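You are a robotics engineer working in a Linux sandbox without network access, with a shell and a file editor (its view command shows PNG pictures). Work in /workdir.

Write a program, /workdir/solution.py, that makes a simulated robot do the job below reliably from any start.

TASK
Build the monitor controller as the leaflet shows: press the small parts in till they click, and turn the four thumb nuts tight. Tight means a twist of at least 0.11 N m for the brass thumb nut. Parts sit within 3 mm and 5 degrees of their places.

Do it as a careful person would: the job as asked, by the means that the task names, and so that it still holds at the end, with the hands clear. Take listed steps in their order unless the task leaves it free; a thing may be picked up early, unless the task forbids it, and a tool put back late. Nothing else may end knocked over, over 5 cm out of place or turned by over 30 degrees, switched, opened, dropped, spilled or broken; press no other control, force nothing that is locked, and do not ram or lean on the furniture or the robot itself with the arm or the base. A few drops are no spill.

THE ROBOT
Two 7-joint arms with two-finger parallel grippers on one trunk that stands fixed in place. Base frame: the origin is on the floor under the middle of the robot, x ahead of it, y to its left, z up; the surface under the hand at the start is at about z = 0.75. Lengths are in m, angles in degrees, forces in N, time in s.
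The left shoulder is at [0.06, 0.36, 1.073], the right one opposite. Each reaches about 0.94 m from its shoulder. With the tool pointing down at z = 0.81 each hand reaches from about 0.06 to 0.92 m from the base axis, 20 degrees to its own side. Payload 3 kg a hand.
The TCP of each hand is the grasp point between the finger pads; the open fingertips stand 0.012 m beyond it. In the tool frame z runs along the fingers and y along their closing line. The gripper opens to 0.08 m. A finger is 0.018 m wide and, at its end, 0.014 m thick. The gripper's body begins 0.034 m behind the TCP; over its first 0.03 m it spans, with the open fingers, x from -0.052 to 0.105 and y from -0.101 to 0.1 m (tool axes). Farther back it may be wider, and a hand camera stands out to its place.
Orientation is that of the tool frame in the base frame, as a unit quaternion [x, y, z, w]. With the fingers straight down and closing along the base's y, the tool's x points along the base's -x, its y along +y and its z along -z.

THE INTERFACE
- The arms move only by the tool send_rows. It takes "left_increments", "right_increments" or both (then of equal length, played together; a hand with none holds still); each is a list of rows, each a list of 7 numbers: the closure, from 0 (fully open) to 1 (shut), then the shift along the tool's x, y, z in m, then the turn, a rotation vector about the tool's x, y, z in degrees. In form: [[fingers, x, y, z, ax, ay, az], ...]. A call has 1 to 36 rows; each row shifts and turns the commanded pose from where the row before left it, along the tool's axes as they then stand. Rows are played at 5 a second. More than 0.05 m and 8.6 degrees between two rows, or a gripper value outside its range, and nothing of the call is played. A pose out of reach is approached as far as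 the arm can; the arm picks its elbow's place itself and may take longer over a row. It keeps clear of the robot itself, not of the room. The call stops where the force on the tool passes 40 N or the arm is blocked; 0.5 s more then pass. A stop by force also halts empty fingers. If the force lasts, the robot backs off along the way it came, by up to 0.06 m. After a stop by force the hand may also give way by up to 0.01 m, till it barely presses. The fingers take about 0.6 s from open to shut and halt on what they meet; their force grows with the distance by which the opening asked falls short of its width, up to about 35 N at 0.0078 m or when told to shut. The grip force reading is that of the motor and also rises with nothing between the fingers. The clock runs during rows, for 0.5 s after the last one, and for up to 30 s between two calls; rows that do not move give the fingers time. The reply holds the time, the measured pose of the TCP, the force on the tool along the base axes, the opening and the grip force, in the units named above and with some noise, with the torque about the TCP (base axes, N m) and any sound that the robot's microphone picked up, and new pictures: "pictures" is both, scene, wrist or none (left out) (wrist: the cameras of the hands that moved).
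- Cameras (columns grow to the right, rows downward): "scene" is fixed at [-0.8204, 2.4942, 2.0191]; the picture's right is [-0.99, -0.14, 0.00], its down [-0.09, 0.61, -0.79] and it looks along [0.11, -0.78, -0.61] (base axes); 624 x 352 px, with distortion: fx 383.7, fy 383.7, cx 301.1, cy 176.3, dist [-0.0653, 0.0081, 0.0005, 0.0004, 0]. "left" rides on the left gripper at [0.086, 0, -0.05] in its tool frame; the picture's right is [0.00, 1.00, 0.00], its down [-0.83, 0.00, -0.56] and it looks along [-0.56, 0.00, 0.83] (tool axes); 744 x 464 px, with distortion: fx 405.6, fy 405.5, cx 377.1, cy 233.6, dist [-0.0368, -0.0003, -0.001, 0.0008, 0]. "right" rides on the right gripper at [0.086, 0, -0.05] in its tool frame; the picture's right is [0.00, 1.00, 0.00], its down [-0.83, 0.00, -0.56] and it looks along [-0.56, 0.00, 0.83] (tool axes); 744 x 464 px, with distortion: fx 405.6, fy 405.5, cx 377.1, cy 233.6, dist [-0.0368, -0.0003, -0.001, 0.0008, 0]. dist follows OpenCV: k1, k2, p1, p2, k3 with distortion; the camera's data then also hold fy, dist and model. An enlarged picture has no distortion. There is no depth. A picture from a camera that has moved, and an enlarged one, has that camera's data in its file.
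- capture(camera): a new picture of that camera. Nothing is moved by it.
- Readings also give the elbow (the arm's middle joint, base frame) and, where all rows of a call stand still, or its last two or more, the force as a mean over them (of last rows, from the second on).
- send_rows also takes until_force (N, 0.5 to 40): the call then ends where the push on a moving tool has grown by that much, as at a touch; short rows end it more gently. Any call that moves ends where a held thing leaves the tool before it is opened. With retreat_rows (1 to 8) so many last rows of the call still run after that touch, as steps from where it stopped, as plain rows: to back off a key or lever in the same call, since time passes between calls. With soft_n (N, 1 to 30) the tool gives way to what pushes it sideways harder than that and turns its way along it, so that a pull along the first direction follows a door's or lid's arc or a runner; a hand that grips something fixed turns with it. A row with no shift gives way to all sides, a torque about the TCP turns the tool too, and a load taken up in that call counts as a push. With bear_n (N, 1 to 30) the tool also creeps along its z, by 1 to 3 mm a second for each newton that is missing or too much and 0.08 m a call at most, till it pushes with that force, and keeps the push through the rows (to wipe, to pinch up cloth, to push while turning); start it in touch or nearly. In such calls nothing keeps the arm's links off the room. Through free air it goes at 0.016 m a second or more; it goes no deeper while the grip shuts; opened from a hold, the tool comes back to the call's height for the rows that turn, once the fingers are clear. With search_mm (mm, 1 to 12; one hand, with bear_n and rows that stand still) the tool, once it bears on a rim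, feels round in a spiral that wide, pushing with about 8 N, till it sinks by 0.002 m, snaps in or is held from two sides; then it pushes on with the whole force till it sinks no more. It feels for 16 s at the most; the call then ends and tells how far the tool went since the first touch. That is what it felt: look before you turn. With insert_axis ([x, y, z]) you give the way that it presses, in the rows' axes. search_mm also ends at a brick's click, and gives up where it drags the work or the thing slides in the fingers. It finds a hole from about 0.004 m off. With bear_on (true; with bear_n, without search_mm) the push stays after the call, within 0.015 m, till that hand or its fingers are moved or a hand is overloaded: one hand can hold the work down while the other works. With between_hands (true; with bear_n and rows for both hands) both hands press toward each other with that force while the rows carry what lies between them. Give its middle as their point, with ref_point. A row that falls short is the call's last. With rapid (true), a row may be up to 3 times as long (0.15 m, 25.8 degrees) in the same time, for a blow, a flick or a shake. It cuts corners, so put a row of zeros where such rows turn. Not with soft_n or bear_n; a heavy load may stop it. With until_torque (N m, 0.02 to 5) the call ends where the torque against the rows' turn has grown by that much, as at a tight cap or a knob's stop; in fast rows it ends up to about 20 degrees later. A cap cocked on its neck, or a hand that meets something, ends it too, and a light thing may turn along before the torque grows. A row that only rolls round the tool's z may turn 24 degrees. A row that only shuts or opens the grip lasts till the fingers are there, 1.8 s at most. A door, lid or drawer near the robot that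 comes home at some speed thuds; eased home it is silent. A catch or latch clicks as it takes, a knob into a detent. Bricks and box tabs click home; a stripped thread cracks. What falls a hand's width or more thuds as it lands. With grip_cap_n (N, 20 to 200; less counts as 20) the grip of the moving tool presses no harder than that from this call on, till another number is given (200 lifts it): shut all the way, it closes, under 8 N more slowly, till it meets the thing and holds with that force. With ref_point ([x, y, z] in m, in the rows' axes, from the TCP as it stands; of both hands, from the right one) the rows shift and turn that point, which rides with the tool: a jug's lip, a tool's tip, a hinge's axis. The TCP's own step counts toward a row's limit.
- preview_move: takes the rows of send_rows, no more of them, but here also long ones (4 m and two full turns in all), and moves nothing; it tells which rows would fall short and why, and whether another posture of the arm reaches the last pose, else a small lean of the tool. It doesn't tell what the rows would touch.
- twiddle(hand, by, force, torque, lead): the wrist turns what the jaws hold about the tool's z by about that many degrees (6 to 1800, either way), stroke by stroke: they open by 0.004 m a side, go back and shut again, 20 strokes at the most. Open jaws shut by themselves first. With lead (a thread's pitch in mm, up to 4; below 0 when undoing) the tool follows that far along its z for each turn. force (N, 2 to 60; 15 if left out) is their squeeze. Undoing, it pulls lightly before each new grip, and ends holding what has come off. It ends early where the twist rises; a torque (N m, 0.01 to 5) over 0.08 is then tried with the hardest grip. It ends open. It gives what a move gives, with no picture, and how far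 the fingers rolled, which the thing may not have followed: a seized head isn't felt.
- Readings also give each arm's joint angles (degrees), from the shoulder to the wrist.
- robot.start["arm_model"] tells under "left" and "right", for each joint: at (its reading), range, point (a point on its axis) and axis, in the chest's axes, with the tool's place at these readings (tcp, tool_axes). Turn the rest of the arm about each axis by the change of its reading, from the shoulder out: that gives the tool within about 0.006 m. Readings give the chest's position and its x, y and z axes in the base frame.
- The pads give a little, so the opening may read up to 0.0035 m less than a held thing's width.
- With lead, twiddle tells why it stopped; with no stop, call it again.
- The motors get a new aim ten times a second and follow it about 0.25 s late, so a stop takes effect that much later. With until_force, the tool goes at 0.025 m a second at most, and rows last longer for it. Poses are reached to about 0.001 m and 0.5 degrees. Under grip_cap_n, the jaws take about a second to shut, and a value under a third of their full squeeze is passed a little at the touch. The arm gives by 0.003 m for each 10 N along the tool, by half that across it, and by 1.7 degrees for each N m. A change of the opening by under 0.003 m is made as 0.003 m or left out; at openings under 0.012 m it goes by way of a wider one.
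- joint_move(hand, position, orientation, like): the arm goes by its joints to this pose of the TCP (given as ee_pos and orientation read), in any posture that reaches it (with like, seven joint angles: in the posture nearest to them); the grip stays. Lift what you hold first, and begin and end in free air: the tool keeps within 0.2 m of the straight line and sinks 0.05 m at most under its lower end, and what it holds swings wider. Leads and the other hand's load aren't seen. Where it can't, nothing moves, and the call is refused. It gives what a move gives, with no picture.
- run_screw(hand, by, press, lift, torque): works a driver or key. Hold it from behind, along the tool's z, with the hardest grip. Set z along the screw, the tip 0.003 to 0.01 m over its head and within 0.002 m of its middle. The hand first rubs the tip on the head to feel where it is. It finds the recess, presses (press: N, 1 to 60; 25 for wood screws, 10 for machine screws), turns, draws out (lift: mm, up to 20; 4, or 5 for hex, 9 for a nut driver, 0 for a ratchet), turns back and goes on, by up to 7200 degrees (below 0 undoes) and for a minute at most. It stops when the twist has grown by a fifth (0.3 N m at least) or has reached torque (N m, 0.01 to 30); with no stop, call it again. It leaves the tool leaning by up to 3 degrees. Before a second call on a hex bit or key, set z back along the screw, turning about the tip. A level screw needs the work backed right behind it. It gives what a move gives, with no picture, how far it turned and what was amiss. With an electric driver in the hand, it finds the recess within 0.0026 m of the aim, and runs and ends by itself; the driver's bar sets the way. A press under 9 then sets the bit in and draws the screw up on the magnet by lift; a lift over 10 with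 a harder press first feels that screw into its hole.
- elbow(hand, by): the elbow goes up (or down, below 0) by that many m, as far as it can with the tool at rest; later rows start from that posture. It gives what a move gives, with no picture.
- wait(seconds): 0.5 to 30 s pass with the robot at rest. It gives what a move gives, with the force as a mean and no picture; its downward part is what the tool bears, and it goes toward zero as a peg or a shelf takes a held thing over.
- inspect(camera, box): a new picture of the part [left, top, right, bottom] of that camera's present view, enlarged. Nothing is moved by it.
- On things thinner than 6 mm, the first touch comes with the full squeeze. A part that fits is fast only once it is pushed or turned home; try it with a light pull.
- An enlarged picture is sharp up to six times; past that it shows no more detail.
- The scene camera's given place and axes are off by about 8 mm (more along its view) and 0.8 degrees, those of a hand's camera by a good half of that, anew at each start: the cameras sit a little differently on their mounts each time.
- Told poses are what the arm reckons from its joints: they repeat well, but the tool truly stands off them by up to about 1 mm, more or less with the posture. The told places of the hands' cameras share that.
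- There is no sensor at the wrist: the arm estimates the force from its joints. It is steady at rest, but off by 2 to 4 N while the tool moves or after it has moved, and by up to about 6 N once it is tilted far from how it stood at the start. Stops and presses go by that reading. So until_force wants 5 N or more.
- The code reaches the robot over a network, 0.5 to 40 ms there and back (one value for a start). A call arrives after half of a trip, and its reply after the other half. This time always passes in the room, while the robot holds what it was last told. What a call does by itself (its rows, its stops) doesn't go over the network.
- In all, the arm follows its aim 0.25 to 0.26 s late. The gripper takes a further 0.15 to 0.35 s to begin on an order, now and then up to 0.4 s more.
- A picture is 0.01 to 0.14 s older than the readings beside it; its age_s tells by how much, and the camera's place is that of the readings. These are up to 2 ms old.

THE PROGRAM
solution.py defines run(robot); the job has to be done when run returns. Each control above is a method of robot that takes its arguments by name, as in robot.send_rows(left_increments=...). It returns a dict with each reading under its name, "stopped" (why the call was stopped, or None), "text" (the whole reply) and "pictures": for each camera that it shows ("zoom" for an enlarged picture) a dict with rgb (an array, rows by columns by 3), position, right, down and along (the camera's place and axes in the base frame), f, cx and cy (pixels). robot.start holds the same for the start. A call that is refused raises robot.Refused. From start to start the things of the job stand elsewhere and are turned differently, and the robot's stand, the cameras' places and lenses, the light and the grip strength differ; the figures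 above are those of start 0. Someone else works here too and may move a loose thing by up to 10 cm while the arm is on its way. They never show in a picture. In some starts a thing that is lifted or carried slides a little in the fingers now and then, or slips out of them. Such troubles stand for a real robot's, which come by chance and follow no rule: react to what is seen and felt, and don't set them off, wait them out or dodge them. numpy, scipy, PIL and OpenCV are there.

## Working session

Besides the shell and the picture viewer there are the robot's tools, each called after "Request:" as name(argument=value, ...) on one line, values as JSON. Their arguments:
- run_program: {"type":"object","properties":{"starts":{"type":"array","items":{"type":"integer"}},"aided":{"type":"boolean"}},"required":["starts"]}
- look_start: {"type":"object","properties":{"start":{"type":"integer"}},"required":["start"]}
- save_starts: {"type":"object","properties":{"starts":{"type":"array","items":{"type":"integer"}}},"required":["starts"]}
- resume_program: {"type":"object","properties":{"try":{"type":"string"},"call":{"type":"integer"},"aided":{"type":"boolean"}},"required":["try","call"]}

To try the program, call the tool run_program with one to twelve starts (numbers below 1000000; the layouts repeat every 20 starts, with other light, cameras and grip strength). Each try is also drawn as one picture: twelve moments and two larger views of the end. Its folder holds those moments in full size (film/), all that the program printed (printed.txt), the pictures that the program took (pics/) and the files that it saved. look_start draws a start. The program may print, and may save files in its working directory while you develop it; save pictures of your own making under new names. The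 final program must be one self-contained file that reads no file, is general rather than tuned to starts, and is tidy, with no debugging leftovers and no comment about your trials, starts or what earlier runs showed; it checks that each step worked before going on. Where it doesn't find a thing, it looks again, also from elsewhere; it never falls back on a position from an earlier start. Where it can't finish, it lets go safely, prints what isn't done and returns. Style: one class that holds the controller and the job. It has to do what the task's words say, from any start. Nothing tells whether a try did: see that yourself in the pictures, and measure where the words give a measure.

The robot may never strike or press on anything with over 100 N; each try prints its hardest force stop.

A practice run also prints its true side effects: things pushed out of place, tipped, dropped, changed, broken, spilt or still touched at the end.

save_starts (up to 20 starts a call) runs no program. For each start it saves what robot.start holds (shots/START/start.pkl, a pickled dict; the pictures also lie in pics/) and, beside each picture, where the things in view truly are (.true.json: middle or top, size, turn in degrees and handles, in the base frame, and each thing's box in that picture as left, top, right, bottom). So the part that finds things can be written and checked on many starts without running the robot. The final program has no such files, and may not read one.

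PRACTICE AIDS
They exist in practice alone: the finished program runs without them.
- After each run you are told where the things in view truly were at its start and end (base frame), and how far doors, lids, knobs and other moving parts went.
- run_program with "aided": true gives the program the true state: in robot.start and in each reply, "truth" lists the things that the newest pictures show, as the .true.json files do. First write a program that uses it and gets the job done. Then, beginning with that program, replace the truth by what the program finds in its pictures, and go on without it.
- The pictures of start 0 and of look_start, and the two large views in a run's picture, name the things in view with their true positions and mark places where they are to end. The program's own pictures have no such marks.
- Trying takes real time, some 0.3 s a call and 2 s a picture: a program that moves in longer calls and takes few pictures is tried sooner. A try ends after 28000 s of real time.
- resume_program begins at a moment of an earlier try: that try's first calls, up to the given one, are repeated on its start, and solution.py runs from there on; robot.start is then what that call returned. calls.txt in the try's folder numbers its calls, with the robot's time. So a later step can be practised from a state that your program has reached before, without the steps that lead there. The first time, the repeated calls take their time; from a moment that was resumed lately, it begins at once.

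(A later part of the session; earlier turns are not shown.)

```bash
cd /workdir && cat src/40_builder.py
```

```text
class Builder:
    """Drives the two arms, keeps track of where everything is, and builds the controller."""

    def __init__(self, robot):
        self.robot = robot
        self.hands = [Record(side=side, sign=sign, load=None, closure=0.0, lens=robot.start["pictures"][side])
                      for side, sign in (("left", 1), ("right", -1))]
        self.read(robot.start)
        for hand, other in zip(self.hands, self.hands[::-1]):
            eye = shift(*1000 * np.array(hand.lens["position"]))
            axes = np.transpose([hand.lens[axis] for axis in ("right", "down", "along")])
            eye[:3, :3] = Rotation.from_matrix(axes).as_matrix()
            hand.other, hand.aim, hand.mount = other, hand.tool, inverse(hand.tool) @ eye
        self.base = Record(name="base", form=FORMS["base"], pose=None, seat=np.eye(4))
        self.built, self.loose, self.fixtures = [self.base], [], []
        self.mat = self.leaflet = None
        self.last_goal = self.hands[0], self.hands[0].aim
        self.phantoms, self.setbacks = [], []
        self.surveys, self.failures, self.clicked = 0, 0, False

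    # Motion

    def read(self, reply):
        for hand in self.hands:
            hand.tool = shift(*1000 * np.array(reply[hand.side + "_ee_pos"]))
            hand.tool[:3, :3] = Rotation.from_quat(reply[hand.side + "_orientation"]).as_matrix()
            hand.width = 1000 * reply[hand.side + "_width"]
            hand.elbow = 1000 * np.array(reply[hand.side + "_elbow"])
            hand.joints = reply[hand.side + "_joint angles"]
            if hand.load:
                hand.load.pose = hand.tool @ hand.hold
        if any(sound in str(reply.get("heard")) for sound in ("snap", "click")):
            self.clicked = True
        return reply

    def send(self, hand, poses, **options):
        """Plays poses as rows and keeps track of the commanded pose. Tells whether a touch ended them."""
        steps = [inverse(before) @ after for before, after in zip([hand.aim, *poses], poses)]
        rows = [[hand.closure, *(step[:3, 3] / 1000).tolist(), *rotation_vector(step).tolist()] for step in steps]
        stopped = self.read(self.robot.send_rows(**{hand.side + "_increments": rows}, **options))["stopped"]
        if not stopped:
            hand.aim = poses[-1]
        elif "on the row's line" in stopped:
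            start, along = hand.aim[:3, 3], unit(poses[-1][:3, 3] - hand.aim[:3, 3])
            hand.aim = placed(poses[-1], start + along * ((hand.tool[:3, 3] - start) @ along))
        else:
            hand.aim = hand.tool
        if stopped and not ("until_force" in options and "force" in stopped):
            raise RuntimeError(stopped)
        return bool(stopped)

    def move(self, hand, goal, stride=32, high=False, exact=True):
        """Moves through free air; if high, then above all parts and with the elbow kept in."""
        for _ in range(3):
            poses = [self.lifted(hand, pose) if high else pose for pose in path(hand, goal, stride)]
            for chunk in np.array_split(poses, len(poses) // (6 if high else 30) + 1):
                self.send(hand, [*chunk, chunk[-1]])
                error = inverse(hand.tool) @ hand.aim
                if high and splayed(hand.sign, hand.tool, hand.elbow):
                    self.read(self.robot.elbow(hand=hand.side, by=0.3))
                if norm(error[:3, 3]) > 2 or norm(rotation_vector(error)) > 1.2:
                    hand.aim, stride = hand.tool, min(stride, 16)
                    break
            else:
                return
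        if exact:
            raise RuntimeError(f"the {hand.side} hand doesn't get to where it should")

    def feel(self, hand, goal, force=8, stride=4):
        """Moves the measured pose to a goal, or till it touches. Tells whether it did touch."""
        goal = goal @ inverse(hand.tool) @ hand.aim
        poses = path(hand, goal, max(stride, norm(goal[:3, 3] - hand.aim[:3, 3]) / 30))
        return self.send(hand, poses + poses[-1:], until_force=force)

    def push(self, hand, force, sway=0):
        """Pushes down from a touch, swaying at first. The arm gives outward under load, so it aims a little inward."""
        way = 0.2 * unit((shoulder(hand.sign) - hand.tool[:3, 3]) * [1, 1, 0]) - UP
        depths = np.r_[np.linspace(1, 9, 16 if sway else 5), np.arange(10.5, 26, 1.5)]
        radii, angles = sway * np.clip(2 - abs(depths - 6) / 2.5, 0, 1), np.arange(len(depths))
        self.send(hand, [shift(*depth * way) @ hand.aim @ shift(radius * np.cos(angle), 0.6 * radius * np.sin(angle))
                         for depth, radius, angle in zip(depths, radii, angles)], until_force=force)

    def lifted(self, hand, pose):
        """A pose moved, where need be, up above the studs and away from the leaflet."""
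        points = apply(pose, hand_form(round(hand.width)).corners)
        if hand.load:
            points = np.vstack([points, apply(pose @ hand.hold, hand.load.form.corners)])
        rise = max(MAT + 75 - points[:, 2].min(), 0)
        if self.leaflet is None:
            return shift(z=rise) @ pose
        facing = self.leaflet[:3, 0]
        depth = ((points + rise * UP - self.leaflet[:3, 3]) @ facing).max() + 15
        return shift(-max(depth, 0) / facing[0], 0, rise) @ pose

    def travel(self, hand, goal, opening=None, alone=True):
        """Goes up, across and down; the other hand gets out of the way first."""
        if alone:
            self.park(hand.other)
        if norm((self.lifted(hand, hand.aim) - hand.aim)[:3, 3]) > 2:
            self.move(hand, self.lifted(hand, hand.aim), 20)
        self.last_goal = hand, goal
        self.move(hand, goal, high=True, exact=False)
        if abs(hand.joints[0]) > 90:
            self.unwind(hand)
        if abs(hand.aim - self.lifted(hand, goal)).max() > 0.01:
            self.move(hand, goal, high=True)
        if opening and abs(hand.width - opening) > 1:
            self.open(hand, opening)
        if norm((hand.aim - goal)[:3, 3]) > 0.1:
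            self.move(hand, goal, 12)

    def unwind(self, hand):
        """Undoes a half turn of the shoulder, at the one place where the hand hardly moves for it."""
        home = parking(hand.sign)
        self.move(hand, home, high=True, exact=False)
        self.read(self.robot.joint_move(
            hand=hand.side, position=(home[:3, 3] / 1000).tolist(),
            orientation=Rotation.from_matrix(home[:3, :3]).as_quat().tolist(), like=[0, 0, 0, 125, 0, 55, 0]))
        hand.aim = hand.tool

    def park(self, hand):
        if norm((hand.aim - parking(hand.sign))[:3, 3]) > 10:
            self.travel(hand, parking(hand.sign), alone=False)

    def open(self, hand, opening, **options):
        hand.closure = float(np.clip(1 - opening / 80, 0, 1))
        self.send(hand, [hand.aim] * 2, **options)

    def shut(self, hand, name, grasp):
        self.open(hand, 0, grip_cap_n=HOLDS[name].squeeze)
        if not -3.6 < hand.width - grasp.width < 1.5:
            raise RuntimeError(f"the fingers shut to {hand.width:.1f} mm on the {name}")

    def release(self, hand, opening):
        self.loose.append(hand.load)
        hand.load = None
        self.open(hand, opening)

    # Looking

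    def picture(self, hand, point=None, radius=0):
        """A view through a hand's camera, enlarged round a point if one is given."""
        size = np.array(hand.lens["rgb"].shape[1::-1])
        middle = half = size / 2
        if point is not None:
            x, y, z = apply(inverse(hand.tool @ hand.mount), point) * [hand.lens["f"], hand.lens["f"], 1]
            half = half * np.clip(hand.lens["f"] * radius / z / half[1], 0.17, 1)
            middle = np.clip([x / z + hand.lens["cx"], y / z + hand.lens["cy"]], half, size - half)
        box = np.r_[middle - half, middle + half].round().astype(int).tolist()
        picture = self.robot.inspect(camera=hand.side, box=box)["pictures"]["zoom"]
        if self.mat is None:
            colours = picture["rgb"][::4, ::4].reshape(-1, 3).astype(float)
            bluish = np.vstack([colours[colours[:, 2] > 1.5 * colours[:, 0] + 5], MAT_COLOUR])
            hand.gain = MAT_COLOUR / np.maximum(np.median(bluish, axis=0), 10)
        view = make_view(picture, hand.tool, hand.mount, hand.gain, finger_form(round(hand.width)))
        view.carried = [(hand.load.form, hand.load.pose)] if hand.load else []
        return view

    def close_up(self, hand, thing):
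        return self.picture(hand, apply(thing.pose, thing.form.middle), norm(thing.form.size) / 2 + 10)

    def obstacles(self, but=None):
        return self.fixtures + [(thing.form, thing.pose) for thing in self.built + self.loose if thing is not but]

    def screen(self, views, thing):
        """Notes in each view what hides some of a thing."""
        points = apply(thing.pose, thing.form.frame[::3])
        for view in views:
            others = self.obstacles(thing) + [other for other in view.carried if other[0] is not thing.form]
            view.screens = [other for other in others if hides(*other, view.eye[:3, 3], points).any()]
        return views

    def ground(self, point):
        return MAT if (abs(apply(inverse(self.mat), point)[:2]) < MAT_FORM.size[:2] / 2).all() else TABLE

    def overlook(self, hand, x, y, z):
        """A wide view from a camera position, or from as near to it as the arm reaches."""
        tool = turn(y=12) @ DOWN
        tool = placed(tool, [x, y, z] - (tool @ hand.mount)[:3, 3])
        while posture(hand.sign, tool)[0] > 680:
            tool = shift(*10 * unit(shoulder(hand.sign) - tool[:3, 3]) * [1, 1, 0]) @ tool
        self.travel(hand, tool, opening=80)
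        return self.picture(hand)

    def orient(self):
        """Finds the mat, then learns from it where the cameras sit."""
        views = []
        for x, y in ((335, 200), (480, 330), (400, 60)):
            views += [self.overlook(hand, x, hand.sign * y, MAT + 410) for hand in self.hands]
            self.mat = find_mat(views)
            if self.mat is not None:
                break
        else:
            raise RuntimeError("the mat isn't to be seen")
        self.leaflet = self.mat @ LEAFLET_ON_MAT
        views = self.survey()
        for hand, own in zip(self.hands, (views[:4], views[4:])):
            hand.mount, self.mat = calibrate(own, hand.mount, self.mat)
            for view in own:
                view.eye = view.tool @ hand.mount
        self.mat = shift(*self.mat[:2, 3], MAT) @ turn(z=heading(self.mat[:3, 0]))
        self.leaflet = fit(views, LEAFLET_FORM, self.mat @ LEAFLET_ON_MAT, [5, 15, 0.3, 0.1, 0.5, 2], reach=16)
        self.fixtures = [(MAT_FORM, shift(z=-1.5) @ self.mat), (LEAFLET_FORM, self.leaflet),
                         *[(form, self.mat) for form in MAT_FITTINGS]]
        self.take_stock(views)

    def survey(self):
        """Four wide views by each hand, from other places each time."""
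        stray = np.random.default_rng(self.surveys).uniform(-1, 1, 3) * [40, 50, 20] * (self.surveys > 0)
        self.surveys += 1
        spots = {1: [(-210, 330, 330), (-60, 330, 300), (-60, 110, 300), (-210, 110, 330)],
                 -1: [(-210, -230, 330), (-60, -230, 300), (-60, -20, 300), (-210, -20, 330)]}
        return [self.overlook(hand, *(self.mat[:3, 3] + spot + stray)) for hand in self.hands for spot in spots[hand.sign]]

    def take_stock(self, views):
        """Finds the work and all loose parts in the views of a survey."""
        host = self.host("board")
        wanted = [stage.name for stage in STAGES[len(self.built) - 1:]]
        margin = np.array([50, 40, 0]) * min(self.failures // 2, 3)
        seen = sightings(views, {host.name, *wanted}, self.mat[:3, 3] + [-225, -420, -1] - margin,
                         self.mat[:3, 3] + [186, 450, 37 + 20 * (len(self.built) > 1)] + margin * [0, 1, 0])
        known = self.loose + [host] * (host.pose is not None)
        score, _, pose = best_of([(0, None, None), *self.candidates(views, host.name, seen, known, 1)])
        if score < 0.3:
            raise RuntimeError(f"the {host.name} isn't to be seen")
        self.place_work(pose @ inverse(host.seat))
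        self.loose = []
        for names in (set(wanted) & set(LARGE), set(wanted) - set(LARGE)):
            found = [one for name in sorted(names) for one in self.candidates(views, name, seen, known, wanted.count(name))]
            for score, name, pose in sorted(found, key=lambda one: -one[0]):
                missing = wanted.count(name) > sum(thing.name == name for thing in self.loose)
                if score > 0.3 and missing and self.vacant(name, pose):
                    self.loose.append(Record(name=name, form=FORMS[name], pose=pose))

    def vacant(self, name, pose):
        """Whether a part could lie somewhere, for all else that is known."""
        points = apply(pose, FORMS[name].skin.point)
        others = [(BASE_FOOT, self.base.pose), *[other for other in self.obstacles() if other[0] is not MAT_FORM]]
        inside = np.any([distance(*other, points) < -1 for other in others], axis=0)
        inside |= points[:, 2] < self.ground(points.mean(0)) - 8
        return inside.mean() < 0.1 and not any(
            norm(apply(thing.pose, thing.form.middle) - points.mean(0)) < 8 for thing in self.loose)

    def candidates(self, views, name, seen, known, count):
        """Ratings and poses for a kind of part, till so many are beyond doubt.

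        It is sought where it was known to be, and then where its paint was seen.
        """
        form, found, sure = FORMS[name], [], []
        is_host = name == self.host("board").name
        guesses = [thing.pose for thing in known if thing.name == name]
        points = [apply(pose, form.middle) for pose in guesses]
        points += list(seen[name][:{"spacer": 40, "nut": 12}.get(name, 6) + 3 * self.failures, :3])
        for point, guess in zip_longest(points, guesses):
            near = best_views(views, point)
            if len(sure) >= count or not near or any(norm(point - other) < 12 for other in sure):
                continue
            score, pose = (0, None) if guess is None else polish(near, name, guess, [1, 1, 1, 2, 2, 2], restarts=0)
            if score > 0.3:
                score += 0.06
            elif name not in LARGE:
                score, pose = search(near, name, point, 4, self.ground(point))
            else:
                heights = [self.host(name).seat[2, 3]] if is_host else [4] if guess is None else [4, 25, 48]
                score, pose = best_of([search(near, name, np.r_[point[:2], MAT + height + 7], 45, MAT + height)
                                       for height in heights])
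            middle = apply(pose, form.middle)
            in_vain = sum(name == other and norm(middle - there) < 25 for other, there in self.phantoms)
            score *= 0.8 ** (in_vain + max(distance(MAT_FORM, self.mat, [middle])[0] - 70, 0) / 100)
            if name in ("base", "cover") and self.ground(middle) != MAT or not (is_host or self.vacant(name, pose)):
< truncated lines 271-440 >
...[1:]):
                    plan.cost += min(self.plan_fetch(Record(name=load.name, form=load.form, pose=pose), stage).cost, 50)
                    plans.append(plan)
            if plans and min(plan.cost for plan in plans) < 9 + len(plans) / 2:
                break
        if plans:
            return min(plans, key=lambda plan: plan.cost).tool
        tool = shift(*(self.free_spots()[0] - apply(load.pose, load.form.middle))) @ hand.tool
        corners = np.vstack([apply(hand.hold, load.form.corners), hand_form(round(hand.width)).corners])
        return shift(z=MAT + 0.5 - apply(tool, corners)[:, 2].min()) @ tool

    # Handling

    def take(self, thing, plan):
        """Shuts a hand on a thing, after a last look at it."""
        hand, grasp, way = plan.hand, plan.grasp, inverse(thing.pose) @ plan.tool
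        self.travel(hand, plan.tool @ shift(z=-28), grasp.opening)
        views = self.screen([self.close_up(hand, thing)], thing)
        score, thing.pose = polish(views, thing.name, thing.pose, [1, 1, 0.3, 0.5, 0.5, 1], restarts=0)
        if score < 0.22:
            raise RuntimeError(f"the {thing.name} has moved")
        goal = thing.pose @ way
        self.feel(hand, goal @ shift(z=-9), stride=6)
        self.feel(hand, goal, stride=3)
        miss = apply(inverse(goal), hand.tool[:3, 3])
        if norm(miss) > 2.5:
            raise RuntimeError(f"the fingers meet something on their way to the {thing.name}")
        self.shut(hand, thing.name, grasp)
        self.phantoms = [(name, there) for name, there in self.phantoms if norm(there - hand.tool[:3, 3]) > 45]
        return shift(-miss[0], 0, -miss[2]) @ inverse(grasp.pose)

    def carry(self, hand, thing, hold, grasp):
        hand.load, hand.hold, hand.grasp, hand.held_width, hand.fit = thing, hold, grasp, hand.width, 0
        self.loose = [other for other in self.loose if other is not thing]

    def pick(self, thing, plan):
        hand = plan.hand
        self.carry(hand, thing, self.take(thing, plan), plan.grasp)
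        self.move(hand, shift(z=25) @ hand.aim, 8)
        self.sight_load(hand)
        return hand

    def set_down(self, hand, stage):
        goal = self.plan_set_down(hand, stage)
        self.travel(hand, shift(z=22) @ goal)
        self.feel(hand, shift(z=-2) @ goal, force=6, stride=3)
        self.release(hand, hand.grasp.opening + 2)
        self.move(hand, hand.aim @ shift(z=-28), 10)

    def hand_over(self, giver, stage):
        taker, load = giver.other, giver.load
        plan = self.plan_handover(giver, Record(pose=inverse(giver.hold), width=giver.width), stage)
        if plan.cost == np.inf:
            raise RuntimeError(f"the other hand can't get at the {load.name}")
        self.travel(giver, plan.meeting @ inverse(giver.hold))
        self.sight_load(giver)
        way = plan.twin @ plan.grasp.pose
        self.travel(taker, load.pose @ way @ shift(z=-110), plan.grasp.opening, alone=False)
        views = []
        for offset in (shift(50, 0, -70), shift(z=-18)):
            self.move(taker, load.pose @ way @ offset, 16)
            views.append(self.close_up(taker, load))
            views[-1].screens = [(hand_form(round(giver.width)), giver.tool)]
        score, pose = polish(views, load.name, load.pose, [1.5, 1.5, 1.5, 1.5, 1.5, 1.5], restarts=4)
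        if score < 0.2:
            raise RuntimeError(f"the {load.name} isn't seen in the other hand")
        goal = pose @ way
        self.feel(taker, goal @ shift(z=-8))
        self.feel(taker, goal, stride=2.5)
        miss = apply(inverse(goal), taker.tool[:3, 3])
        if norm(miss) > 2:
            raise RuntimeError(f"the fingers meet something on their way to the {load.name}")
        self.shut(taker, load.name, plan.grasp)
        self.carry(taker, load, shift(-miss[0], 0, -miss[2]) @ inverse(plan.grasp.pose), plan.grasp)
        giver.load = None
        self.withdraw(giver)
        return taker

    def withdraw(self, hand):
        """Opens an empty hand and backs it away, also from the other hand."""
        self.open(hand, max(hand.width + 10, 14))
        self.move(hand, hand.aim @ shift(8, 0, -15), 6, exact=False)
        self.move(hand, hand.aim @ shift(25, 0, -80), 25, exact=False)

    def fetch(self, thing, stage):
        """Gets a part into a hand that can put it in. It is moved to a better place first if need be."""
        for _ in range(3):
            plan = self.plan_fetch(thing, stage)
            if plan.cost < np.inf:
                hand = self.pick(thing, plan)
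                return hand if plan.straight else self.hand_over(hand, stage)
            plan = self.plan_pick(thing, any_grasps(thing.name))
            if plan.cost == np.inf:
                break
            self.set_down(self.pick(thing, plan), stage)
            self.study(thing)
        raise RuntimeError(f"there is no way to grasp the {thing.name}")

    def height(self, thing, stage):
        """How far a part is above its seat."""
        return (apply(inverse(self.base.pose) @ thing.pose, thing.form.middle) - apply(stage.seat, thing.form.middle))[2]

    def insert(self, hand, stage):
        """Lowers the held part into its seat by sight and touch, and lets it go.

        If it lands on the rim instead, that touch gives the depth which a single picture lacks.
        """
        load, host = hand.load, "board" if stage.clicks else "base"
        plan = self.plan_put(hand, Record(**{**vars(hand.grasp), "pose": inverse(hand.hold)}), stage)
        if plan.cost == np.inf:
            raise RuntimeError(f"the {load.name} can't be put in as it is held")
        seat = shift(z=-2) @ inverse(self.base.pose) @ plan.tool @ hand.hold
        if stage.name == "board":
            self.base.pose, seat = self.base.pose @ seat @ inverse(stage.seat), stage.seat

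        def above(height, x=0, y=0):
            return self.base.pose @ shift(z=height) @ seat @ inverse(hand.hold) @ shift(x, y)

        aside = 95 if load.name == "cover" else 65
        sides = [self.lifted(hand, above(stage.depth + 35, 0, y)) for y in (-aside, aside)]
        self.travel(hand, min(sides, key=lambda pose: strain(hand.sign, pose)))
        self.sight_load(hand)
        views = [self.picture(hand)]
        self.sight_work(views, host)
        self.travel(hand, above(stage.depth + 10))
        self.sight_work([*views, self.sight_load(hand), self.picture(hand)], host, reach=1)
        self.clicked = False
        for x, y in TRIES:
            self.feel(hand, above(stage.depth + 3, x, y))
            self.feel(hand, above(-2, x, y), force=7, stride=2.5)
            touched = self.height(load, stage)
            if stage.name != "nut" and (stage.clicks or 2 < touched < stage.depth - 2.5):
                for force, sway in ((32, 0), (35, 3.5), (38, 5)):
                    self.push(hand, force if stage.clicks else 12, sway)
                    if self.clicked or self.height(load, stage) < 2:
                        break
            height = self.height(load, stage)
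            if self.clicked or height < max(touched - 1.5, stage.depth - (1.3 if stage.name == "nut" else 2.5)):
                return self.release(hand, hand.grasp.opening)
            hand.hold = inverse(hand.tool) @ shift(z=stage.depth - height) @ load.pose
            self.move(hand, shift(z=8) @ hand.aim, 4)
            self.sight_work([self.sight_load(hand, sink=0.05), self.picture(hand)], host, reach=1)
        raise RuntimeError(f"the {load.name} doesn't go in")

    def press(self, thing, stage):
        """Presses a part home with shut fingertips, till it clicks."""
        tips = Record(width=0, opening=0, cost=0)
        top = self.base.pose @ stage.seat @ shift(z=2 * thing.form.middle[2] + 1.5 + TIP)
        plan = self.easiest([(hand, tips, top @ np.array(ANY_WAY[::6]) @ DOWN) for hand in self.hands],
                            self.obstacles(thing))
        if plan.cost == np.inf:
            raise RuntimeError(f"no hand can press the {thing.name}")
        hand = plan.hand
        self.travel(hand, plan.tool @ shift(z=-14), opening=0.1)
        for force, sway in ((33, 0), (38, 3)):
            if not self.clicked:
                self.feel(hand, plan.tool @ shift(z=4), force=6, stride=2.5)
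                self.push(hand, force, sway)
                self.move(hand, plan.tool @ shift(z=-14), 8)
        return hand

    def tighten(self, hand, nut, stage):
        """Runs a nut down its stud till the twist is well over what is asked for.

        The hand starts square to the work, with room for half a turn of the wrist. It drifts as it
        twiddles and takes the work along, so it returns to its place between the turns.
        """
        height, grasp = self.height(nut, stage), top_grasps("nut")[0]
        start = placed(self.base.pose, nut.pose[:3, 3]) @ grasp.pose
        start = start @ turn(z=roll(hand.sign, start)[0] - 80)
        self.open(hand, grasp.opening + 2)
        for turns in range(0, 18, 2):
            self.move(hand, shift(z=-min(turns * PITCH, height)) @ start, 3)
            reply = self.read(self.robot.twiddle(hand=hand.side, by=720, force=35, torque=TWIST, lead=PITCH))
            hand.aim, hand.closure = hand.tool, 1 - hand.width / 80
            stalled = re.search(r"about ([\d.]+) N m", str(reply["stopped"]))
            if "torque asked for" in str(reply["stopped"]) or stalled and float(stalled[1]) > 0.75 * TWIST:
                self.place_work(shift(*(hand.tool - start)[:2, 3]) @ self.base.pose)
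                return
        raise RuntimeError("the nut doesn't get tight")

    def confirm(self, hand, thing, stage):
        """Checks that a part has clicked or is seen in its seat; from then on it belongs to the work."""
        if not (stage.clicks and self.clicked):
            self.travel(hand, self.lifted(hand, hand.aim), opening=50)
            self.sight_work([self.picture(hand)], "board" if stage.clicks else "base")
            thing.pose = self.base.pose @ stage.seat
            views = self.screen([self.close_up(hand, thing)], thing)
            score, pose = polish(views, thing.name, thing.pose, [0.3, 0.3, 3, 1, 1, 1], restarts=6)
            if score < 0.3 or mismatch(thing.name, pose[None], thing.pose) > (0.6 if stage.clicks else 2):
                raise RuntimeError(f"the {thing.name} isn't home")
        self.loose = [other for other in self.loose if other is not thing]
        thing.seat, thing.pose = stage.seat, self.base.pose @ stage.seat
        self.built.append(thing)

    # The job

    def clear_base(self):
        """Slides the base a little if a stud is out of reach or too near the leaflet."""
        self.sight_work(self.views_of(self.base), "base", rise=0.5)

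        def trouble(slide):
            tools = shift(*slide) @ self.base.pose @ np.array([shift(*stud, 65) for stud in STUDS]) @ DOWN
            reach = np.min([posture(hand.sign, tools)[0] for hand in self.hands], axis=0).max()
            depth = ((tools[:, :3, 3] + 34 * UP - self.leaflet[:3, 3]) @ self.leaflet[:3, 0]).max() + 95
            return max(reach - 680, depth + 15, 0) + norm(slide) / 20

        slide = min((apply(turn(z=angle), [length, 0, 0]) for angle in range(120, 241, 15) for length in (0, 15, 25, 35, 42)),
                    key=trouble)
        if norm(slide):
            plan = self.plan_pick(self.base, top_grasps("base"))
            if plan.cost == np.inf:
                return
            self.take(self.base, plan)
            self.feel(plan.hand, shift(*slide) @ plan.hand.tool, force=20)
            self.place_work(shift(*slide) @ self.base.pose)
            self.open(plan.hand, plan.grasp.opening + 4)
            self.move(plan.hand, shift(z=35) @ plan.hand.aim, 12)
            self.take_stock(self.survey())

    def install(self, stage):
        """Brings a part into its seat, unless it is there already, and makes it fast."""
        if stage.name == "board":
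            self.clear_base()
        seat = self.base.pose @ stage.seat
        things = [thing for thing in self.loose if thing.name == stage.name]
        if not things:
            raise RuntimeError(f"no {stage.name} is to be seen")
        thing = min(things, key=lambda thing: norm((thing.pose - seat)[:3, 3]))
        self.phantoms.append((thing.name, apply(thing.pose, thing.form.middle)))
        hand = self.study(thing)
        height, self.clicked = self.height(thing, stage), False
        if (height > (stage.depth - 0.6 if stage.depth < 8 else 2)
                or mismatch(thing.name, thing.pose[None], shift(z=height) @ seat) > 2.5):
            hand = self.fetch(thing, stage)
            self.insert(hand, stage)
        elif stage.name == "nut":
            plan = self.plan_pick(thing, top_grasps("nut"))
            if plan.cost == np.inf:
                raise RuntimeError("no hand can turn the nut")
            self.take(thing, plan)
            hand = plan.hand
        if stage.name == "nut":
            self.tighten(hand, thing, stage)
        self.move(hand, shift(z=30) @ hand.aim, 8)
        if stage.clicks and not self.clicked:
            hand = self.press(thing, stage)
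        self.confirm(hand, thing, stage)

    def free_hands(self, stage):
        """Gets the hands clear; what they hold is laid on the mat."""
        for hand in self.hands:
            if hand.load and hand.width < hand.held_width - 2.5:
                self.release(hand, hand.grasp.opening)
            if not hand.load:
                if hand.tool[2, 3] < MAT + 200:
                    self.withdraw(hand)
                self.park(hand)
        for hand in self.hands:
            if hand.load:
                self.set_down(hand, stage)
                self.park(hand)

    def recover(self, stage):
        """Starts afresh after a mishap."""
        self.setbacks.append(self.last_goal)
        self.free_hands(stage)
        if self.fixtures:
            self.take_stock(self.survey())

    def build(self):
        mishaps = RuntimeError, ValueError, self.robot.Refused
        while len(self.built) <= len(STAGES) and self.failures < 10:
            stage = STAGES[len(self.built) - 1]
            try:
                if self.failures:
                    self.recover(stage)
                if not self.fixtures:
                    self.orient()
                self.install(stage)
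                self.failures = 0
            except mishaps as mishap:
                print(f"Trouble with the {stage.name}: {mishap}")
                self.failures += 1
        for _ in range(3):
            try:
                self.free_hands(stage)
                break
            except mishaps as mishap:
                print(f"Trouble in getting the hands clear: {mishap}")
        undone = [stage.name for stage in STAGES[len(self.built) - 1:]]
        print("Not built in: " + ", ".join(undone) if undone else "The controller is built.")


def run(robot):
    Builder(robot).build()
```

```bash
cd /workdir && sed -n 268,442p src/40_builder.py
```

```text
            in_vain = sum(name == other and norm(middle - there) < 25 for other, there in self.phantoms)
            score *= 0.8 ** (in_vain + max(distance(MAT_FORM, self.mat, [middle])[0] - 70, 0) / 100)
            if name in ("base", "cover") and self.ground(middle) != MAT or not (is_host or self.vacant(name, pose)):
                continue
            found.append((score, name, pose))
            if score > 0.56 and all(norm(middle - other) > 10 for other in sure):
                sure.append(middle)
        return found

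    def host(self, name):
        """The built part of this name, or else the base."""
        return next((thing for thing in self.built if thing.name == name), self.base)

    def place_work(self, base_pose):
        for thing in self.built:
            thing.pose = base_pose @ thing.seat

    def views_of(self, thing):
        """Two close-ups of a thing from different sides."""
        middle, points = apply(thing.pose, thing.form.middle), apply(thing.pose, thing.form.skin.point[::8])
        blockers, options = [other for other in self.obstacles(thing) if other[0] is not FORMS["cover"]], []
        for hand, yaw, lean in product(self.hands, range(-180, 180, 30), (-15, 0, 12)):
            tool = turn(z=yaw) @ turn(y=lean) @ DOWN
            eye = tool @ hand.mount
            tool = self.lifted(hand, placed(tool, middle - eye[:3, 2] * (240 if thing.name in LARGE else 190) - eye[:3, 3]))
            eye = apply(tool, hand.mount[:3, 3])
            cost = strain(hand.sign, tool) + self.setback(hand, tool) + between(middle - eye, (tool @ hand.mount)[:3, 2]) / 10
            if cost < 9:
                cost += 4 * np.any([hides(*other, eye, points) for other in blockers], axis=0).mean()
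                options.append(Record(cost=cost + abs(yaw) / 120, hand=hand, tool=tool, ray=middle - eye))
        pairs = [pair for pair in combinations(options, 2)
                 if pair[0].hand is pair[1].hand and between(pair[0].ray, pair[1].ray) > 27]
        if not pairs:
            raise RuntimeError(f"the {thing.name} is out of reach")
        views = []
        for option in min(pairs, key=lambda pair: pair[0].cost + pair[1].cost):
            self.travel(option.hand, option.tool, opening=80)
            views.append(self.close_up(option.hand, thing))
        return self.screen(views, thing)

    def study(self, thing):
        """Measures the pose of a loose part from close by. Tells which hand looked."""
        name, views = thing.name, self.views_of(thing)
        middle = apply(thing.pose, thing.form.middle)
        ground, top = self.ground(middle), apply(thing.pose, thing.form.corners)[:, 2].max()
        found = [polish(views, name, thing.pose, [3, 3, 2, 5, 5, 8], restarts=0)]
        if name not in LARGE:
            found.append(search(views, name, np.r_[middle[:2], top - 2], 4, ground))
        score, pose = polish(views, name, best_of(found)[1], [0.8, 0.8, 0.8, *[90 / norm(thing.form.size)] * 3])
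        if score < (0.3 if name == "cover" else 0.36):
            raise RuntimeError(f"the {name} isn't where it was seen")
        if name in ROUND:
            pose = pose @ turn(z=heading(pose[2, :2]) - 90)
        lowest = min(apply(pose, thing.form.frame), key=lambda point: point[2])
        afloat = lowest[2] - ground
        thing.pose = shift(z=-afloat) @ pose if afloat < 1.8 and self.ground(lowest) == ground else pose
        return self.last_goal[0]

    def sight_work(self, views, name, reach=4, rise=0.05):
        """Brings the pose of the work up to date by its base or its board."""
        host = self.host(name)
        spread = [reach, reach, rise, rise / 2, rise / 2, reach]
        good = 0.27 if STAGES[len(self.built) - 1].name == "cover" else 0.45
        score, pose = polish(self.screen(views, host), host.name, host.pose, spread, restarts=0)
        if score < good:
            score, pose = polish(views, host.name, host.pose, np.multiply(spread, [3, 3, 1, 1, 1, 2]))
        if score < good * 2 / 3:
            raise RuntimeError(f"the {host.name} has moved")
        self.place_work(pose @ inverse(host.seat))

    def sight_load(self, hand, sink=0.5):
        """Measures how a part sits in the fingers, where it may have sunk by so much. Gives the view."""
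        load = hand.load
        if hand.width < hand.held_width - 2.5:
            raise RuntimeError(f"the {load.name} has slipped from the fingers")
        views = self.screen([self.close_up(hand, load)], load)
        spread = [1, 0.3, sink, 0.5, 0.7, 0.5] if load.name in LARGE else [0.7, 0.3, sink, 0.7, 2, 0.7]
        score, pose = polish(views, load.name, load.pose, spread, hand.tool, restarts=4)
        if score < max(0.35, hand.fit - 0.1):
            wider = polish(views, load.name, load.pose, [3, 0.5, 6 * sink, 1, 8, 1], hand.tool, restarts=24)
            score, pose = best_of([(score, pose), (wider[0] - 0.03, wider[1])])
        load.pose, hand.hold, hand.fit = pose, inverse(hand.tool) @ pose, score
        if score < 0.18:
            raise RuntimeError(f"the {load.name} doesn't sit well in the fingers")
        return views[0]

    # Planning

    def setback(self, hand, tool):
        """A cost for poses near those at which something went wrong."""
        return sum(1.5 for failed, there in self.setbacks if failed is hand and norm((tool - there)[:3, 3]) < 60
                   and norm((tool - there)[:3, :3].ravel()) < 0.5)

    def room(self, tool, grasp, obstacles):
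        """The least room that the hand has on its way into a grasp."""
        least = 8
        for opening, back in ((grasp.opening, 0), (round(grasp.width), 0), (grasp.opening, 12), (grasp.opening, 28)):
            form, pose = hand_form(opening), tool @ shift(z=-back)
            least = min(least, apply(pose, form.corners)[:, 2].min() - TABLE + 1.5)
            for other in obstacles:
                if least > 0.3 and norm(apply(other[1], other[0].middle) - tool[:3, 3]) < norm(other[0].size) / 2 + 150:
                    least = min(least, gap(form, pose, *other))
        return least

    def easiest(self, options, obstacles, onward=None):
        """The best of some (hand, grasp, tool poses) by strain, room and the cost of going on from it."""
        ranked = [(cost + grasp.cost, hand, grasp, tool) for hand, grasp, tools in options
                  for cost, tool in zip(strain(hand.sign, tools), tools) if cost < np.inf]
        best, onward_costs = Record(cost=np.inf), {}
        for cost, hand, grasp, tool in sorted(ranked, key=lambda one: one[0]):
            key = hand.side, id(grasp)
            if cost + onward_costs.get(key, 0) < best.cost:
                cost += crowding(self.room(tool, grasp, obstacles)) + self.setback(hand, tool)
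                if onward and cost < best.cost and key not in onward_costs:
                    onward_costs[key] = onward(hand, grasp).cost
                if cost + onward_costs.get(key, 0) < best.cost:
                    best = Record(cost=cost + onward_costs.get(key, 0), hand=hand, grasp=grasp, tool=tool)
        return best

    def plan_put(self, hand, grasp, stage):
        twins = np.array(TWINS["base" if stage.name == "board" else stage.name])
        twins = twins[-twins[:, 2, :3] @ grasp.pose[:3, 2] > 0.8]
        return self.easiest([(hand, grasp, self.base.pose @ shift(z=2) @ stage.seat @ twins @ grasp.pose)],
                            self.obstacles(hand.load))

    def plan_handover(self, giver, given, stage):
        """The pose of a part at which the other hand takes it from above, and that hand's grasp."""
        taker, spot, best = giver.other, self.free_spots()[0] + 130 * UP, Record(cost=np.inf)
        meetings = np.array([shift(*spot) @ turn(y=inward) @ turn(x=-taker.sign * lean) @ turn(z=spin)
                             for inward, lean, spin in product((0, 15, 30), (30, 45, 60, 75, 90), range(0, 360, 15))])
        for grasp in top_grasps(stage.name):
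            onward = self.plan_put(taker, grasp, stage).cost
            for twin in TWINS[stage.name] if onward < best.cost else []:
                costs = strain(giver.sign, meetings @ given.pose) + strain(taker.sign, meetings @ twin @ grasp.pose)
                if onward + costs.min() < best.cost:
                    room = gap(hand_form(round(given.width)), given.pose, hand_form(grasp.opening), twin @ grasp.pose)
                    cost = onward + costs.min() + crowding(room + 0.5)
                    if cost < best.cost:
                        best = Record(cost=cost, meeting=meetings[costs.argmin()], twin=twin, grasp=grasp)
        return best

    def plan_pick(self, thing, grasps, onward=None):
        poses = thing.pose @ np.array(TWINS[thing.name])
        return self.easiest([(hand, grasp, poses @ grasp.approach) for hand in self.hands for grasp in grasps],
                            self.obstacles(thing), onward)

    def plan_fetch(self, thing, stage):
        """A pick from which a part gets to its seat: straight, or else by way of the other hand."""
        plan = self.plan_pick(thing, top_grasps(thing.name), lambda hand, grasp: self.plan_put(hand, grasp, stage))
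        plan.straight = True
        if plan.cost == np.inf:
            plan = self.plan_pick(thing, low_grasps(thing.name), lambda hand, grasp: self.plan_handover(hand, grasp, stage))
            plan.straight = False
        return plan

    def free_spots(self):
        """Points on the mat with room round them, the handiest first."""
        spots = apply(self.mat, [(x, y, 0) for x in range(-130, 81, 15) for y in range(-270, 271, 15)])
        taken = np.vstack([apply(pose, form.frame[::4]) for form, pose in self.obstacles() if form is not MAT_FORM])
        room = KDTree(taken[:, :2]).query(spots[:, :2])[0]
        room[distance(self.base.form, self.base.pose, spots + 7.5 * UP) < 5] = 0
        return spots[np.argsort(norm(spots[:, :2] - [520, 0]) / 100 - np.minimum(room, 60) / 12)]

    def plan_set_down(self, hand, stage):
        """A tool pose that lays the held part level on a free spot, best one from which it can be fetched."""
        load, grasp = hand.load, Record(**{**vars(hand.grasp), "pose": inverse(hand.hold)})
        ways = (attitudes(load.name, True)[:, None] @ np.array(TWINS[load.name])).reshape(-1, 4, 4)
        plans = []
        for spot in self.free_spots()[:90:3]:
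            poses = grounded(load.form, shift(*spot) @ ways, MAT + 0.5)
            for pose in poses[np.argsort(strain(hand.sign, poses @ grasp.pose))[:14]]:
                plan = self.easiest([(hand, grasp, (pose @ grasp.pose)[None])], self.obstacles())
                if plan.cost < np.inf and all(gap(load.form, pose, *other) > 4 for other in self.obstacles()[1:]):
                    plan.cost += min(self.plan_fetch(Record(name=load.name, form=load.form, pose=pose), stage).cost, 50)
                    plans.append(plan)
```

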